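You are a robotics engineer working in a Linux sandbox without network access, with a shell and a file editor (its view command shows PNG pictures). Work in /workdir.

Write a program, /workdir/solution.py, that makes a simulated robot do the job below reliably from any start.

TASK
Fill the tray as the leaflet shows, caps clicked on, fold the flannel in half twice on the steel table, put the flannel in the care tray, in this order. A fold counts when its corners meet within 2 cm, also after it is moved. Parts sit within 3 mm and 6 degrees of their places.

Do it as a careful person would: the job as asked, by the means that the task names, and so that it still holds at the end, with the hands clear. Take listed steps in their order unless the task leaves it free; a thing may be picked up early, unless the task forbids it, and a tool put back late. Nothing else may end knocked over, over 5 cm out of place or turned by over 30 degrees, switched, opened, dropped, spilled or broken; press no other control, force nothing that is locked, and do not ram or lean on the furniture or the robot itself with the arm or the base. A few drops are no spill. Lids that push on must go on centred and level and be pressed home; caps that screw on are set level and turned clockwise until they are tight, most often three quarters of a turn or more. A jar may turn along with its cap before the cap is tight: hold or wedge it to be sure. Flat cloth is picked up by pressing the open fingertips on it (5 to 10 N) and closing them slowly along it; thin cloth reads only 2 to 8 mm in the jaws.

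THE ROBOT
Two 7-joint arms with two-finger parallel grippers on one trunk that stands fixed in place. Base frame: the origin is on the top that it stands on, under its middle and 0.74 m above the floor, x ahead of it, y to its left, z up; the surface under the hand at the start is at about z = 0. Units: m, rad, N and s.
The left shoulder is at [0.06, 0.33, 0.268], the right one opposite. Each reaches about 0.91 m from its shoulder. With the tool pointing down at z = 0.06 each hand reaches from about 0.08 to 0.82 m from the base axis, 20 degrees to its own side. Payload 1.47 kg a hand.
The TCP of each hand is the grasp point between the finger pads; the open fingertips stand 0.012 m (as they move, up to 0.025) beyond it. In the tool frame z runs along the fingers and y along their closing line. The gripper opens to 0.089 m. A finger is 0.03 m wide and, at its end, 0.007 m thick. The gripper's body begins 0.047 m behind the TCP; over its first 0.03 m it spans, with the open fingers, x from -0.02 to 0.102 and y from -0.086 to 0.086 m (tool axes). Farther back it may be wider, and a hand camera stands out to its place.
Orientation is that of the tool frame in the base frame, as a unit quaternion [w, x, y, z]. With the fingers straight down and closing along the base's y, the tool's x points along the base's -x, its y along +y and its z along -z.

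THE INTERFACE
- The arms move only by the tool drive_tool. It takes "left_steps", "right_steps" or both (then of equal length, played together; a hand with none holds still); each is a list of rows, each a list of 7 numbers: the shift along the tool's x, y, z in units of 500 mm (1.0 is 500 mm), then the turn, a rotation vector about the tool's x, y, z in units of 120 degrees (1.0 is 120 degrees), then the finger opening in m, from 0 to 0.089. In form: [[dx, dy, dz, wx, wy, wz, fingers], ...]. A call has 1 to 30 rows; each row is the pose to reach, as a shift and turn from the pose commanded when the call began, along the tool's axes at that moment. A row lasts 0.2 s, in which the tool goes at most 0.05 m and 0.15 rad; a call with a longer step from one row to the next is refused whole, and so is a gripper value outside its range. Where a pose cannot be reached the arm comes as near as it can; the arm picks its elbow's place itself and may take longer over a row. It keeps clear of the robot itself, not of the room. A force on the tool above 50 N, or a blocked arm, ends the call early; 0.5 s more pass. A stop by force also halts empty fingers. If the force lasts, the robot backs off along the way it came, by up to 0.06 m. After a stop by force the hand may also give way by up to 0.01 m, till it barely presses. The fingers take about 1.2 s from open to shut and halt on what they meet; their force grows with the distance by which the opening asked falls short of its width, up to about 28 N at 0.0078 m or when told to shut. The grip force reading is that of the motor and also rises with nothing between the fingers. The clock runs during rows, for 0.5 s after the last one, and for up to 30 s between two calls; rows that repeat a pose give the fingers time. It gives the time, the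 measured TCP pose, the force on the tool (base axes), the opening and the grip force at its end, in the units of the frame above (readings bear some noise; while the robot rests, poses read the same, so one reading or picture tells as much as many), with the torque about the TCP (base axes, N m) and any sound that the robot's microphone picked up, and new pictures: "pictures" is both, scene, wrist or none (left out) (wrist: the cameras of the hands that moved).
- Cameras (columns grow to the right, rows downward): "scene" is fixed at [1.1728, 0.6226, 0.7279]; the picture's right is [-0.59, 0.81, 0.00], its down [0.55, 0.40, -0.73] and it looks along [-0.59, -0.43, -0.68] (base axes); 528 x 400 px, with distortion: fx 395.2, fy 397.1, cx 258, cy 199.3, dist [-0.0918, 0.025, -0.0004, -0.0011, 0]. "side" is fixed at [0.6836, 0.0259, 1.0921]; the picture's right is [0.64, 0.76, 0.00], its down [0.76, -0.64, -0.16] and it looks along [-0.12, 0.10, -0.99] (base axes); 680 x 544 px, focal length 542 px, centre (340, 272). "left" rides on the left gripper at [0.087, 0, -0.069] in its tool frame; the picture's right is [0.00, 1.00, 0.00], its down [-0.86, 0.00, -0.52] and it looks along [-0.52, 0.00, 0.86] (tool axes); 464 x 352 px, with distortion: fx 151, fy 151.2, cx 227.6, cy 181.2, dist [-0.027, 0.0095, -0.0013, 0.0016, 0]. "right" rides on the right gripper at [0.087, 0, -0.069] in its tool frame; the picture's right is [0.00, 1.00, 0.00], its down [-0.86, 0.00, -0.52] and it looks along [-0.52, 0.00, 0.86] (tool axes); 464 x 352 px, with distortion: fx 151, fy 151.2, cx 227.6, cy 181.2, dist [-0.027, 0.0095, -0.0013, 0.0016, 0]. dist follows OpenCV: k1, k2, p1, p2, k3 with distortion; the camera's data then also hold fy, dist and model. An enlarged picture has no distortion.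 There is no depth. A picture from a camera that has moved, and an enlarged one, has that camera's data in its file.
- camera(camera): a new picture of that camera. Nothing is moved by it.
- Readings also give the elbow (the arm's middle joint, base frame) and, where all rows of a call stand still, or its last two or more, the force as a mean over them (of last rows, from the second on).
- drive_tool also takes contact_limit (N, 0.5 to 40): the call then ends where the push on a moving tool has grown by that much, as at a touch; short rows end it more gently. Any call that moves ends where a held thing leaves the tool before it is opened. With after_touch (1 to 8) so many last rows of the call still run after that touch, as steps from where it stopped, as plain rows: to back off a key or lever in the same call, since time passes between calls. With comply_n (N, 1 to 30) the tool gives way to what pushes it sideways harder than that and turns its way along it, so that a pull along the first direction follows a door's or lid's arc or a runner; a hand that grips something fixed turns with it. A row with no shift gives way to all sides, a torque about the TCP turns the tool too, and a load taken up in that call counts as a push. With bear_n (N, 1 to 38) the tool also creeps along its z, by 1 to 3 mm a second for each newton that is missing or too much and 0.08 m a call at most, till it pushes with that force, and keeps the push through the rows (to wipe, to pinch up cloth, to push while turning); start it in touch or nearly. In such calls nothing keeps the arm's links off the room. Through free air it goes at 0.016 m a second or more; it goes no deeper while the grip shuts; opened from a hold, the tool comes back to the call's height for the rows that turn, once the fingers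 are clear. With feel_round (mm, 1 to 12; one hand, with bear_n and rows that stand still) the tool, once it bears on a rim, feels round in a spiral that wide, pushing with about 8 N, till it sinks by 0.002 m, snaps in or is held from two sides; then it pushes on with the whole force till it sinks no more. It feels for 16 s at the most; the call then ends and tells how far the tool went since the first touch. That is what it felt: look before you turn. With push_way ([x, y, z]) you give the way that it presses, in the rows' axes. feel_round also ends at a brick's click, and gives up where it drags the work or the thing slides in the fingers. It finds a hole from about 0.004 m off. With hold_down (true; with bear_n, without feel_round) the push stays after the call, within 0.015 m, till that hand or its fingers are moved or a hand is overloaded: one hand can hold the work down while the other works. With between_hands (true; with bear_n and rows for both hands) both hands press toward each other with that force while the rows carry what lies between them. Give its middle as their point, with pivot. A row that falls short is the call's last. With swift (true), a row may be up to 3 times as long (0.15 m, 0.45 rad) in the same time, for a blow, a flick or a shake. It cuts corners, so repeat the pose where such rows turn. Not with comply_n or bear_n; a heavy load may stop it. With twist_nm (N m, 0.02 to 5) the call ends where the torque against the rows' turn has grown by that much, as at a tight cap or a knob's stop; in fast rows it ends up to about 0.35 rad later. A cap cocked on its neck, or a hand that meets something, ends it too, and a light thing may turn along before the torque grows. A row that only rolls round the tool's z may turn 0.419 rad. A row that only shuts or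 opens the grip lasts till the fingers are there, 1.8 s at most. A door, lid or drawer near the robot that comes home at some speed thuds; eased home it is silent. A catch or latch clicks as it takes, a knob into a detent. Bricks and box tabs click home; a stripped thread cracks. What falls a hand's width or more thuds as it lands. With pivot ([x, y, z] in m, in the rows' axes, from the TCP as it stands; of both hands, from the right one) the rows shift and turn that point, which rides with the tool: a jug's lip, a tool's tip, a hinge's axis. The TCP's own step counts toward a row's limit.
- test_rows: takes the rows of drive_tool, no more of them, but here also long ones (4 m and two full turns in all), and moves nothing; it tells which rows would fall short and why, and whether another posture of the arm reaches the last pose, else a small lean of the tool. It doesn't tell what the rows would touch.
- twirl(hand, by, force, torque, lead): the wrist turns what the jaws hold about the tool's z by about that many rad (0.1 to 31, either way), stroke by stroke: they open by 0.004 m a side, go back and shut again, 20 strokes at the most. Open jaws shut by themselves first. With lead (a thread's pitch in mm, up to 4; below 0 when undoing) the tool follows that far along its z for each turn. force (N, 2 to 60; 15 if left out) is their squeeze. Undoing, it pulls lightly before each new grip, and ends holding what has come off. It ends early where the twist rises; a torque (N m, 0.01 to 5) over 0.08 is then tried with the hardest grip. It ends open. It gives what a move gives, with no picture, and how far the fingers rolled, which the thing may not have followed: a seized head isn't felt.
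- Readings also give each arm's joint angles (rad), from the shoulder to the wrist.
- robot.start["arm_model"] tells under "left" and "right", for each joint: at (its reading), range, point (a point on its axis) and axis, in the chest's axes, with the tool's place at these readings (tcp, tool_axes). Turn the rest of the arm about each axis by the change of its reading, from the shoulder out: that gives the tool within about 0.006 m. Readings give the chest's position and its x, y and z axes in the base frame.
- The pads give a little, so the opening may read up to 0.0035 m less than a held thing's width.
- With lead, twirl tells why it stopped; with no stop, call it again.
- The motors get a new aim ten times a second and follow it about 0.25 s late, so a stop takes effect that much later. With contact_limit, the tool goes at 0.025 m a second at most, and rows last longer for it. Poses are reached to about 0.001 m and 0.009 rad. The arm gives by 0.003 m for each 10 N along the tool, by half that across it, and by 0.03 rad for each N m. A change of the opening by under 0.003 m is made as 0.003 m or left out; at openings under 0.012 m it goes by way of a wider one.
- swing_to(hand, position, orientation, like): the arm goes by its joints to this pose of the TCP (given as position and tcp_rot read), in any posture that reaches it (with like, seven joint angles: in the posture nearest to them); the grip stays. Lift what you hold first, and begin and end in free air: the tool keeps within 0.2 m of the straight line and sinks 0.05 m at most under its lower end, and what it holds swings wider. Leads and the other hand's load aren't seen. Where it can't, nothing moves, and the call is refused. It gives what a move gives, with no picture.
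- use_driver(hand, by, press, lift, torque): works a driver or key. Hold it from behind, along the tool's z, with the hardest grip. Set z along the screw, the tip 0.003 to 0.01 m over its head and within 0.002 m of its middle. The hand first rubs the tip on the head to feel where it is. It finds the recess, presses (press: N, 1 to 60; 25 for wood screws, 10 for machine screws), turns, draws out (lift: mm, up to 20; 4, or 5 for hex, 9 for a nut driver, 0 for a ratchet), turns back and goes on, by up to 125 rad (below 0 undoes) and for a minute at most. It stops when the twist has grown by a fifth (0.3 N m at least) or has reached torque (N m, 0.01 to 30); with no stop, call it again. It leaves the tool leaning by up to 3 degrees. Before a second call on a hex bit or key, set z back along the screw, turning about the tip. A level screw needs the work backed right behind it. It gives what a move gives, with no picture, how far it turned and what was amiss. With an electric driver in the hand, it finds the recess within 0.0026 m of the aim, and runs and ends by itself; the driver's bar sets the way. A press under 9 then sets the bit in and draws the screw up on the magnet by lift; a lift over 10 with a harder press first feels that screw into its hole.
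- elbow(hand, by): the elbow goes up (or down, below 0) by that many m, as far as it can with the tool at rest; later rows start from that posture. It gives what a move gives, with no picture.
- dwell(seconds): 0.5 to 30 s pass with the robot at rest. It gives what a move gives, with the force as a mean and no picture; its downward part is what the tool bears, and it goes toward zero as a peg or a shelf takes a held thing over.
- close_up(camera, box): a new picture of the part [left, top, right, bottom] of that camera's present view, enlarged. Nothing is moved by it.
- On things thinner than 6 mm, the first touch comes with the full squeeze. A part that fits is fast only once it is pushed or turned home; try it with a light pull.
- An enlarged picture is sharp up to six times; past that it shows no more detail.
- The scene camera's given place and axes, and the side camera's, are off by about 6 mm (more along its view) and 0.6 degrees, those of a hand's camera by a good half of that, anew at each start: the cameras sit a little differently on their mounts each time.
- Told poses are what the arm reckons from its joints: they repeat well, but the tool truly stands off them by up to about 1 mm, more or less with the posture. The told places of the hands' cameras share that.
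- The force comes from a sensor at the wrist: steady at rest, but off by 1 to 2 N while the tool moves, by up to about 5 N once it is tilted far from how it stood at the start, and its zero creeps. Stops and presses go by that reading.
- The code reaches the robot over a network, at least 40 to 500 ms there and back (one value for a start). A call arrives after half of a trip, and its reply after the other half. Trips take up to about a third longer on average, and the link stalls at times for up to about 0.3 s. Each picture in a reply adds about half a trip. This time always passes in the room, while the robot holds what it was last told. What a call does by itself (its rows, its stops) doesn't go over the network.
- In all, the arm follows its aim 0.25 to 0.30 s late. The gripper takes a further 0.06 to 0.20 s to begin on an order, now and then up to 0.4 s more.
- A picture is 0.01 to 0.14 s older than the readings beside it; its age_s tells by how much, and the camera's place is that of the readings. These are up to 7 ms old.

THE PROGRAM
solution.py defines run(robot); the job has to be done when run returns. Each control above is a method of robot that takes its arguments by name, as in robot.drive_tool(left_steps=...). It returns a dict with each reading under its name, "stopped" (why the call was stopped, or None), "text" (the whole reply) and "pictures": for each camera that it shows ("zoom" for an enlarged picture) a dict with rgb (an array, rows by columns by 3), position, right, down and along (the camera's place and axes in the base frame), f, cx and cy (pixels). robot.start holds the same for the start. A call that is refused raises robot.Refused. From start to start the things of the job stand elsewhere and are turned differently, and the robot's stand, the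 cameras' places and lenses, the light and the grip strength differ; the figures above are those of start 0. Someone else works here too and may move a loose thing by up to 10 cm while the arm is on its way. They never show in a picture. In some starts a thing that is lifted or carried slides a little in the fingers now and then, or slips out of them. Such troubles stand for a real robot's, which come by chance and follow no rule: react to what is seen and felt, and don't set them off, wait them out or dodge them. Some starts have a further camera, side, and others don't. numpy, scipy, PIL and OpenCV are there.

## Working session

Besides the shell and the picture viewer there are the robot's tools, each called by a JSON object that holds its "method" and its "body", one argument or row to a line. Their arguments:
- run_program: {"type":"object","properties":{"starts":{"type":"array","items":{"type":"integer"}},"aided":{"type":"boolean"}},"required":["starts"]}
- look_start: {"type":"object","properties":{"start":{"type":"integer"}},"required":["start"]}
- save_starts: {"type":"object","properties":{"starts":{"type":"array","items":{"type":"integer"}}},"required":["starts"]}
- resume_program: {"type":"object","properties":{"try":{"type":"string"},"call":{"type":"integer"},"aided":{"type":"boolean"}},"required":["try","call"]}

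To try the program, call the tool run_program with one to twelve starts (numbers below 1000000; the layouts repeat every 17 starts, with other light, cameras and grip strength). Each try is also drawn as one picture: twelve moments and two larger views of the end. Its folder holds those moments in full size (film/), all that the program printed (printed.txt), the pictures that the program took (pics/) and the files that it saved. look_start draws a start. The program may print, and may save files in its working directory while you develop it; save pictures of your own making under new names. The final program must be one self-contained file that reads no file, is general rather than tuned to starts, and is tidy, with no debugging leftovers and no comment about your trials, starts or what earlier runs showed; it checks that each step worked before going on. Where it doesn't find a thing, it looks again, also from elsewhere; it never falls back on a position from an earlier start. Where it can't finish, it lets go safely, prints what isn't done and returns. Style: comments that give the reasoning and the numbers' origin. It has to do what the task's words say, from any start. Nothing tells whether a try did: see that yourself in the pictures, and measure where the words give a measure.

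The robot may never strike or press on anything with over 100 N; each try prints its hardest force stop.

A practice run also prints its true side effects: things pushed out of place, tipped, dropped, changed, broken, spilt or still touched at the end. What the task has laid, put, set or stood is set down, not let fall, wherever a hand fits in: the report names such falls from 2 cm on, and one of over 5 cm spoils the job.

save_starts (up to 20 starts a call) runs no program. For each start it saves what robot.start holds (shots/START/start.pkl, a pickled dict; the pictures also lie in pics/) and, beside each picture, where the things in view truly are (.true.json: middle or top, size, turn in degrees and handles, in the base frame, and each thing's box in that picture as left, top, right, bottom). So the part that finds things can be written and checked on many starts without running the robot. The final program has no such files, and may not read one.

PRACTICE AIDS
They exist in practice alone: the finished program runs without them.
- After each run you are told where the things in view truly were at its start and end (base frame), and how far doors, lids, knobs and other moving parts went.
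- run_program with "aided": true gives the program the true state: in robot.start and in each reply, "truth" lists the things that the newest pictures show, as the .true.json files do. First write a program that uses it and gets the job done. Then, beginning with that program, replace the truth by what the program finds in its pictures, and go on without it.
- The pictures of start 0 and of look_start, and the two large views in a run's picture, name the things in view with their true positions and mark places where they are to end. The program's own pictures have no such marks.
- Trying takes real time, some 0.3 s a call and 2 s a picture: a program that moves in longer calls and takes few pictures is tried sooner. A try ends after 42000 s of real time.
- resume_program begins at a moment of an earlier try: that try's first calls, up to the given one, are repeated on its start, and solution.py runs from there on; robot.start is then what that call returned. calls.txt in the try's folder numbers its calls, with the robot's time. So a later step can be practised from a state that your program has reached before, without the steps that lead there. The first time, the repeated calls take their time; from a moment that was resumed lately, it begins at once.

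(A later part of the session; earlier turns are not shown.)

```bash
cd /workdir; wc -l w/src/*; ls runs | tail -30
```

```text
   134 w/src/a_head.py
   142 w/src/b_arms.py
   209 w/src/c_view.py
   197 w/src/d_things.py
   144 w/src/d_tscene.py
    89 w/src/e_pilot.py
   161 w/src/e_scout.py
   372 w/src/f_tray.py
   110 w/src/g_shape.py
   418 w/src/h_flannel.py
    23 w/src/z_run.py
  1999 total
015_start454
015_start471
015_start488
015_start505
015_start522
015_start539
016_start342
016_start355
016_start359
016_start369
016_start372
016_start376
016_start386
016_start389
016_start403
016_start437
016_start454
016_start471
018_start546
018_start556
018_start559
018_start563
018_start573
018_start576
018_start580
018_start590
018_start593
018_start597
018_start607
018_start610
```

```bash
cd /workdir/w/src; cat h_flannel.py
```

```text
# ---------------------------------------------------------------- the flannel

SITE_Y = 0.205  # from the table's edge to the middle of the spread flannel, which is short of the mast
HOVER_Z = 0.14
HANG_Z = 0.37  # here the flannel hangs free by two corners
SPAN = 0.115  # half the hands' distance at which its edge is still slack
LOOSE = 0.016  # the opening at which the fingers begin to let go
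# Spreading: (way beyond the site, height).  The hem lands first and the rest is drawn out after it.
DRAW = ((0.195, HANG_Z), (0.165, 0.32), (-0.07, 0.08), (-0.13, 0.04))
# Folding: (share of the way, height).  The fingers hold it 0.1 m from the fold, and stay within that.
ARC = ((0.15, 0.055), (0.42, 0.115), (0.58, 0.115), (0.88, 0.072))
# Laying the folded flannel down: (way still to go, height).  It hangs 0.14 m below the TCP and must clear the bottles.
DRAPE = ((0.12, 0.26), (0.125, 0.16), (0.115, 0.118), (0.045, 0.074))
STACK_Z = 0.022  # the top of the four layers
P = dict(askew=dict(left=0.014, right=0.003), peel=(0.03, 4), short=0.058, along=0.06)


def level(xy, z, yaw, opening=0.0):
    """A pose with the fingers straight down."""
    return np.array([*xy, z, yaw, 0, 0, opening])


@dataclass
class Pinch:
    """How a hand takes cloth, or lets it go.

    One fingertip stays on the spot.  The other sweeps inward as the fingers shut, or back as they
    open, and the hand leans to keep that one lower by drop.  With no inward, both move alike.
    """
    spot: np.ndarray
    yaw: float
    opening: float
    inward: np.ndarray = field(default_factory=lambda: np.zeros(2))
    drop: float = 0.0
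    least: float = 0.0  # the opening at which the spot lies midway between the fingertips

    def pose(self, z, opening=None):
        """The pose with the spot at this height."""
        opening = self.opening if opening is None else opening
        side = np.round(across(way(self.yaw)) @ self.inward)
        # Leaning by more than 22 degrees, the gripper's body would come down on the table.
        roll = side * np.arcsin(np.clip(self.drop / (opening + 0.007), -0.375, 0.375))
        spot = tool_axes(self.yaw, 0, roll) @ [0, side * (self.least - opening) / 2, tip_length(opening)]
        return np.r_[at_height(self.spot, z) - spot, self.yaw, 0, roll, opening]

    def low(self):
        """The pose with the fingertips about to touch."""
        return self.pose(self.drop + 0.006)

    def holding(self, z):
        return np.r_[self.pose(z, self.least)[:6], 0]


class Folder:
    """Spreads the flannel out, folds it twice and lays it in the tray."""

    def __init__(self, arms, eyes, scene, pilot, scout):
        self.arms, self.eyes, self.scene, self.pilot, self.scout = arms, eyes, scene, pilot, scout
        self.xy = None  # where the flannel is expected
        self.yaw = None  # the heading along which it lies: from the open end to the second fold
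        self.released = None  # where the fingers last let it go, which is on its top layer
        self.tried = []  # pairs of tips that did not lead to a spread flannel
        self.taken = {}  # by hand, the pinch by which it holds the flannel

    def fold_and_stow(self):
        """Look, and take the step that fits; whatever is not a neat fold of our own is spread out anew."""
        steps = (self.first_fold, self.second_fold, self.stow)
        self.yaw = self.scene.table.yaw
        done = lifts = 0
        for _ in range(30):
            try:
                shape = self.look(min(done, 2))
                if done == 3 and self.is_stowed(shape):
                    return
                ready = next((folds for folds in range(min(done, 2), -1, -1) if self.is_ready(shape, folds)), None)
                if ready is not None and steps[ready](shape):
                    done, lifts = ready + 1, 0
                    continue
                # Two hands take all the layers at once, and would lay them down as they are.
                layered = shape.area < 0.6 * SIDE ** 2 and (done > 0 or lifts % 3 == 2)
                done, lifts = 0, 0 if layered else lifts + 1
                self.peel(shape) if layered else self.spread(shape)
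            except Trouble as trouble:
                print(f"Setback with the flannel: {trouble}")
                self.put_back()
        raise Trouble("the flannel does not come out neatly")

    def is_ready(self, shape, folds):
        """Whether it has so many neat folds and lies on the table, about as it was laid."""
        yaw = self.scene.table.yaw
        corners = shape.corners(yaw)
        return (shape.is_folded(folds, yaw) and not self.scene.ground(shape.middle)
                and abs(nearest_turn(heading(corners[1] - corners[0]) - yaw, 0)) < rad(25)
                and (folds < 2 or shape.mismatch(yaw, STACK_Z) < MEET + 0.002))

    def is_stowed(self, shape):
        return (np.all(np.abs(self.scene.tray.to_own(shape.points) - [0, BAY_Y]) < BAY_HALF + 0.008)
                and shape.is_folded(2, self.yaw) and shape.mismatch(self.yaw, FLOOR_Z + STACK_Z) < MEET)

    def outline(self, xy, z, reach):
        """The flannel round a place, as the left camera sees it from where it is."""
        view = self.eyes.close(at_height(xy, z), reach)
        return Shape(view, view.cloth(self.scene.tray_tone), xy, z)

    def look(self, folds):
        """The whole flannel from above, with the right hand out of the way."""
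        self.pilot.travel("right", ASIDE["right"])
        for _ in range(4):
            if self.xy is None:
                self.scene.find_cloth(self.scout.find_tray())
                if not self.scene.heap.n:
                    continue
                self.xy = (self.scene.heap.mins + self.scene.heap.maxes) / 2
            xy, self.xy = self.xy, None
            self.pilot.travel("left", self.scout.station(xy, 0.22 if folds == 2 else 0.31, rad(15), WIDE))
            shape = self.outline(xy, 0.004 + 0.005 * folds, 0.17 if folds == 2 else 0.25)
            self.xy = shape.middle
            if shape.whole or np.linalg.norm(shape.middle - xy) < 0.015:
                return shape
        raise Trouble("it is not to be seen whole")

    def corner(self, expected, outward, aside):
        """A corner as seen from close by; outward and aside are the ways out over its two edges."""
        x, y = np.array([outward, aside]) @ (self.outline(expected, 0.008, 0.075).points - expected).T
        end = x[(np.abs(y + 0.028) < 0.013) & (np.abs(x - 0.01) < 0.045)]
        side = y[(np.abs(x - np.median(end) + 0.018) < 0.01) & (np.abs(y) < 0.03)] if len(end) else end
        if min(len(end), len(side)) < 4:
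            raise Trouble("its corner is not where it was")
        return expected + np.median(end) * outward + np.median(side) * aside

    def gap(self, paths):
        """The least room that the hands have at these poses, to each other and to the things; -1 if out of reach."""
        gaps = []
        if len(paths) == 2:
            # The left hand waits over its pinch while the right one comes.
            left, right = (np.r_[paths[hand][0][:2], 0.125, paths[hand][0][3:]] for hand in HANDS)
            gaps += [self.pilot.apart({"left": left, "right": right + share * (ASIDE["right"] - right)}) for share in (0.1, 0.25, 0.5)]
        for poses in zip(*paths.values()):
            poses = dict(zip(paths, poses))
            for hand, pose in poses.items():
                axes = tool_axes(*pose[3:6])
                if abs(pose[3] - azimuth(hand, pose)) > WRIST_TURN or not reachable(hand, pose[:3], axes):
                    return -1
                gaps.append(self.scene.room(pose[:3] + hand_points(pose[6]) @ axes.T, self.scene.others(), False))
            gaps.append(self.pilot.apart({**ASIDE, **poses}))
        return min(gaps)

    def hover(self, pinches, paths):
        """Bring the hands over their pinches; paths are what is to follow."""
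        if "left" not in pinches:
            self.pilot.travel("left", ASIDE["left"], HOVER_Z)
        for hand, pinch in pinches.items():
            self.pilot.travel(hand, pinch.pose(0.1), HOVER_Z, [pinch.low(), *paths[hand]])

    def take(self, pinches, paths, force, least):
        """Press the open fingertips on the cloth, shut them slowly and go to the first pose of the paths."""
        arms = self.arms
        arms.move({hand: [pinch.pose(0.055)] for hand, pinch in pinches.items()})
        arms.move({hand: [pinch.low()] for hand, pinch in pinches.items()}, step=0.005, contact_limit=5)
        arms.move({hand: [np.full(7, KEEP)] * 5 for hand in pinches}, bear_n=force)
        heights = {hand: arms.position(hand)[2] - pinch.pose(0)[2] for hand, pinch in pinches.items()}
        self.taken = pinches
        # Shut faster than 4 mm a row, the fingertips slide over the cloth.
        arms.move({hand: [pinch.pose(heights[hand], opening) for opening in np.r_[np.arange(pinch.opening, 0, -0.004)[1:], 0, 0]]
                   for hand, pinch in pinches.items()}, bear_n=force)
        arms.move({hand: path[:1] for hand, path in paths.items()}, 0.025)
        if min(map(arms.width, pinches)) < least:
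            raise Trouble("the fingers did not get it")

    def lay(self, pinches, z):
        """Open one finger only, so that the end in the fingers falls out flat after it."""
        self.taken, self.released = {}, pinches["left"].spot
        self.arms.fingers(list(pinches), LOOSE)
        self.arms.move({hand: [pinch.pose(z, opening) for opening in np.r_[np.linspace(LOOSE, pinch.opening, 8)[1:], pinch.opening]]
                        for hand, pinch in pinches.items()})
        self.rise(pinches)

    def rise(self, hands):
        self.arms.move({hand: [[KEEP, KEEP, max(self.arms.position(hand)[2], 0.11), *[KEEP] * 4]] for hand in hands}, 0.025)

    def put_back(self):
        """After a setback, let down what is still held, and leave the hands open and clear."""
        arms = self.arms
        holding = {hand: pinch for hand, pinch in self.taken.items() if arms.width(hand) > 0.001}
        self.taken = {}
        for hand in set(HANDS) - set(holding):
            arms.fingers([hand], max(arms.opening[hand], 0.05))
            self.pilot.travel(hand, ASIDE[hand]) if holding else self.rise([hand])
        if len(holding) == 1:
            arms.move({hand: [level(pinch.spot, KEEP, pinch.yaw)] for hand, pinch in holding.items()}, 0.025)
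        if holding:
            arms.move({hand: [level([KEEP, KEEP], 0.055, KEEP)] for hand in holding}, 0.025, contact_limit=8)
            arms.fingers(list(holding), 0.05)
            self.rise(holding)

    # ---- spreading

    def site(self):
        """Where to spread it: 2.5 cm short of the tray, and no farther out than the right hand reaches well."""
        table = self.scene.table
        nearest = table.to_own(self.scene.tray.to_base(SQUARE * TRAY_HALF))[:, 0].min()
        return Frame(table.to_base([min(nearest - SIDE / 2 - 0.025, 0.24), SITE_Y]), table.yaw)

    def hanging(self, hand, span, beyond, z):
        """The pose in which a hand holds its corner of the edge that is laid nearest to the table's edge."""
        site, side = self.site(), 1 if hand == "left" else -1
        return level(site.to_base([side * span, beyond]), z, site.yaw - rad(90 + 45 * side))

    def plan_lift(self, tips, opening=0.06):
        """Pinches for these tips (place and inward heading, by hand) and paths that hang the flannel up, or None."""
        ends = {hand: self.hanging(hand, SPAN * (len(tips) - 1), 0.15, HANG_Z) for hand in tips}
        middle = np.mean([xy for xy, _ in tips.values()], 0)
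        turn = 0.0
        if len(tips) == 2:
            # Turned farther than this, the arms would cross.
            turn = nearest_turn(self.scene.table.yaw - heading(tips["left"][0] - tips["right"][0]), rad(-45))
            if not rad(-140) < turn < rad(50):
                return None
        # Shut along the line that halves a corner, the fingers get the very corner.
        for skew, inset in ((0, 0.015), (20, 0.015), (-20, 0.015), (40, 0.015), (-40, 0.015), (0, 0.035)):
            pinches, paths = {}, {}
            for hand, (xy, inward) in tips.items():
                side, end = 1 if hand == "left" else -1, ends[hand]
                yaw = nearest_turn(inward + side * rad(90 + skew), end[3] - turn, np.pi * len(tips))
                pinches[hand] = pinch = Pinch(xy + inset * way(inward), yaw, opening)
                # The hands go round each other, not past each other.
                spoke, goal = pinch.spot - middle, np.mean([pose[:2] for pose in ends.values()], 0)
                paths[hand] = [level(middle + share * (goal - middle) + way(heading(spoke) + share * turn)
                                     * np.interp(share, [0, 0.6], [np.linalg.norm(spoke), SPAN * (len(tips) - 1)]),
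                                     z, yaw + share * (end[3] - yaw))
                               for share, z in ((0, 0.09), (0, 0.2), (0.25, 0.29), (0.5, 0.34), (0.75, HANG_Z))] + [end]
            if self.gap({hand: [pinches[hand].low(), *paths[hand]] for hand in tips}) > 0:
                return pinches, paths
        return None

    def choose_tips(self, shape):
        """The tips that are likeliest the two ends of one edge; now and then one tip, which shakes up what lies double."""
        options = [(likeness - 1.5, {hand: index}) for index, likeness in shape.tips.items() for hand in HANDS]
        for right in shape.tips:
            for left in shape.tips:
                places = shape.points[[right, left]]
                if np.linalg.norm(places[1] - places[0]) > 0.16:
                    options.append((shape.tips[right] + shape.tips[left] + shape.edge_likeness(right, left),
                                    {"right": right, "left": left}))

        def merit(option):
            places = shape.points[list(option[1].values())]
            return option[0] - sum(len(old) == len(places) and np.abs(old - places).max() < 0.04 for old in self.tried)

        for _, choice in sorted(options, key=merit, reverse=True):
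            tips = {hand: (shape.points[index], shape.inward(index)) for hand, index in choice.items()}
            if self.plan_lift(tips):
                self.tried.append(shape.points[list(choice.values())])
                return tips
        raise Trouble("there is no room to take it")

    def from_above(self, xy, inward):
        """A tip as seen from straight above, where its unknown height does not shift it."""
        self.pilot.travel("left", self.scout.station(xy, 0.17, rad(15), WIDE))
        shape = self.outline(xy, 0.004, 0.11)
        near = [(likeness - np.linalg.norm(shape.points[index] - xy) / 0.05, index) for index, likeness in shape.tips.items()]
        merit, index = best(near + [(0, None)])
        return (shape.points[index], shape.inward(index)) if merit > 0 else (xy, inward)

    def spread(self, shape):
        """Hang it up by two corners, and draw it out over the table."""
        tips = self.choose_tips(shape)
        plan = self.plan_lift({hand: self.from_above(*tip) for hand, tip in tips.items()}) or self.plan_lift(tips)
        self.draw_out(*plan, 7)
        # If it has not opened, the same edge would only bring the same again.
        self.tried.append(self.site().to_base(SQUARE[:2] * SIDE / 2))

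    def peel(self, shape):
        """Hang it up by a narrow, light pinch in its top layer alone; it then falls open."""
        near = shape.middle if self.released is None else self.released
        for index in sorted(shape.tips, key=lambda index: np.linalg.norm(shape.points[index] - near)):
            inward = shape.inward(index)
            for hand in HANDS:
                plan = self.plan_lift({hand: (shape.points[index] + 0.045 * way(inward), inward)}, P["peel"][0])
                if plan:
                    self.tried = []
                    return self.draw_out(*plan, P["peel"][1])
        raise Trouble("there is no room to take it")

    def draw_out(self, pinches, paths, force):
        arms, span = self.arms, 0.0
        self.hover(pinches, {hand: path + [self.hanging(hand, SPAN, *DRAW[-1])] for hand, path in paths.items()})
        self.take(pinches, paths, force, 0.0012)
        arms.move({hand: path[1:] for hand, path in paths.items()}, 0.035)
        if len(pinches) == 2:
            arms.move({hand: [self.hanging(hand, SPAN + 0.02, 0.15, HANG_Z)] for hand in pinches}, 0.005, contact_limit=2)
            span = np.linalg.norm(arms.position("left") - arms.position("right")) / 2 - 0.003
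        arms.move({hand: [self.hanging(hand, span, *point) for point in DRAW] for hand in pinches}, 0.035)
        self.taken, self.released = {}, arms.position(next(iter(pinches)))[:2]
        arms.fingers(list(pinches), 0.05)
        self.rise(pinches)
        self.xy = self.site().xy

    # ---- folding

    def arc(self, pinch, landing, z):
        """The path that carries what a pinch takes over to where it is let go."""
        return [level(pinch.spot + share * (landing.spot - pinch.spot), height, pinch.yaw)
                for share, height in ARC] + [landing.holding(z)]

    def first_fold(self, shape):
        """Each hand takes a far corner to the corner at the table's edge; tells whether there was room for that."""
        corners = shape.corners(self.scene.table.yaw)
        # The second fold will push the inner layer out by pi times its thickness, 23 mm.
        # Laid slack and a little askew, it stands out by less, and alike at both its ends.
        askew = {hand: shift * unit(corners[0] - corners[1]) for hand, shift in P["askew"].items()}
        options = []
        for turn in (np.pi, 0):
            pinches, landings = {}, {}
            for hand, order in (("left", [2, 1, 3, 0]), ("right", [3, 0, 2, 1])):
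                start, end, other_start, other_end = corners[order]
                ahead, inward = unit(end - start), unit(other_start - start)
                spot = start + 0.04 * inward + 0.046 * ahead
                yaw = nearest_turn(heading(across(ahead)), heading(inward) + turn * (hand == "left"), np.pi)
                pinches[hand] = Pinch(spot, nearest_turn(yaw, azimuth(hand, spot)), 0.05, ahead)
                # The lower half is drawn along by some 3 mm.
                landings[hand] = Pinch(end + 0.04 * unit(other_end - end) - (0.045 if hand == "left" else 0.041) * ahead + askew[hand],
                                       pinches[hand].yaw, 0.075, -ahead, least=LOOSE)
            paths = {hand: self.arc(pinches[hand], landings[hand], 0.017) for hand in HANDS}
            options.append((self.gap({hand: [pinches[hand].low(), *paths[hand], landings[hand].pose(0.017)] for hand in HANDS}),
                            pinches, landings, paths))
        gap, pinches, landings, paths = best(options)
        if gap < -0.003:
            return False
        self.hover(pinches, paths)
        self.take(pinches, paths, 7, 0.002)
        self.arms.move({hand: path[1:] for hand, path in paths.items()}, 0.025)
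        self.lay(landings, 0.017)
        self.xy = [0.375, 0.375, 0.125, 0.125] @ corners
        return True

    def second_fold(self, shape):
        """The left hand takes both layers at the end by the tray to the other end; tells whether there was room."""
        corners = shape.corners(self.scene.table.yaw)
        ahead = unit(corners[0] + corners[3] - corners[1] - corners[2])
        aside = across(ahead)
        yaw = nearest_turn(heading(aside), azimuth("left", shape.middle))
        # The open end needs room from the right arm's foot, so it must not come to lie far behind the mast.
        pull = np.clip(0.035 - self.scene.table.to_own(corners[0])[0], 0, 0.05)

        def plan(start, end):
            pinch = Pinch(start + 0.055 * ahead - 0.07 * aside, yaw, 0.06, ahead, 0.005)
            # The outer layer is to end 10 mm short, and the pinch draws the corners in by 4 mm.
            landing = Pinch(end - P["short"] * ahead - 0.064 * aside, yaw, 0.075, -ahead, least=LOOSE)
            path = self.arc(pinch, landing, 0.029)
            if pull > 0.01:
                # Lifted straight up, the strip slides toward the hand.
                path[0] = level(pinch.spot, 0.065 + 1.5 * pull, yaw)
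            return pinch, landing, path

        # The stiff fold draws the lower half along, by 10 to 30 mm.
        start, end = corners[1], corners[0] + (0.02 - 1.3 * pull) * ahead
        pinch, landing, path = plan(start, end)
        if self.gap({"left": [pinch.low(), *path, landing.pose(0.029)]}) < -0.003:
            return False
        self.hover({"left": pinch}, {"left": path})
        start = self.corner(start, -ahead, aside)
        pinch, landing, path = plan(start, end)
        self.take({"left": pinch}, {"left": path}, 9, 0.004)
        self.arms.move({"left": path[1:]}, 0.025)
        for _ in range(3):
            aim, end = end, self.corner(end, ahead, aside)
            _, landing, path = plan(start, end)
            self.arms.move({"left": path[-1:]}, 0.01)
            if np.linalg.norm(end - aim) < 0.004:
                break
        self.lay({"left": landing}, 0.029)
        self.xy = end - 0.075 * (ahead + aside)
        return True

    # ---- into the tray

    def plan_stow(self, corner, outward):
        """The pinch at the open end of the folded flannel, the path into the bay and the landing there."""
        tray, aside = self.scene.tray, across(outward)
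        spot = corner - 0.052 * outward - P["along"] * aside
        # The outer fingertip runs on the table, below the four layers, and scoops their ends up together.
        pinch = Pinch(spot, nearest_turn(heading(aside), azimuth("left", spot)), 0.056, -outward, 0.011)
        z, options = FLOOR_Z + 0.014, []
        for quarter in range(4):
            drawn = way(tray.yaw + quarter * np.pi / 2)
            end = tray.to_base([0, BAY_Y]) + 0.022 * drawn + (0.075 - P["along"]) * across(drawn)
            landing = Pinch(end, nearest_turn(heading(across(drawn)), azimuth("left", end)), 0.064, -drawn, 0.008, LOOSE)
            path = [level(spot - back * outward, height, pinch.yaw) for back, height in ((0.025, 0.075), (0.07, 0.175), (0.1, 0.26))]
            path += [level(end - back * drawn, height, landing.yaw) for back, height in DRAPE] + [landing.holding(z)]
            gap = self.gap({"left": [pinch.low(), *path, landing.pose(z)]})
            # The bay is 3 cm longer along the row of sockets.
            options.append((min(gap, 0.012) - 0.003 * (quarter % 2) - 0.0003 * abs(landing.yaw - pinch.yaw), path, landing))
        gap, path, landing = best(options)
        return (pinch, path, landing) if gap > -0.005 else None

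    def stow(self, shape):
        """Tells whether there was room for it."""
        scene = self.scene
        self.pilot.travel("left", self.scout.station(scene.tray.xy, 0.24))
        if not self.scout.follow_tray(self.eyes.close(at_height(scene.tray.xy, DECK_Z), 0.18)):
            self.scout.find_tray()
        corners = shape.corners(scene.table.yaw)
        outward = unit(corners[0] + corners[3] - corners[1] - corners[2])
        plan = self.plan_stow(corners[0], outward)
        if plan:
            self.hover({"left": plan[0]}, {"left": plan[1]})
            plan = self.plan_stow(self.corner(corners[0], outward, across(outward)), outward)
        if not plan:
            return False
        pinch, path, landing = plan
        self.take({"left": pinch}, {"left": path}, 10, 0.008)
        self.arms.move({"left": path[1:]}, 0.025)
        self.lay({"left": landing}, FLOOR_Z + 0.014)
        self.xy, self.yaw = scene.tray.to_base([0, BAY_Y]), heading(landing.inward)
        return True
```

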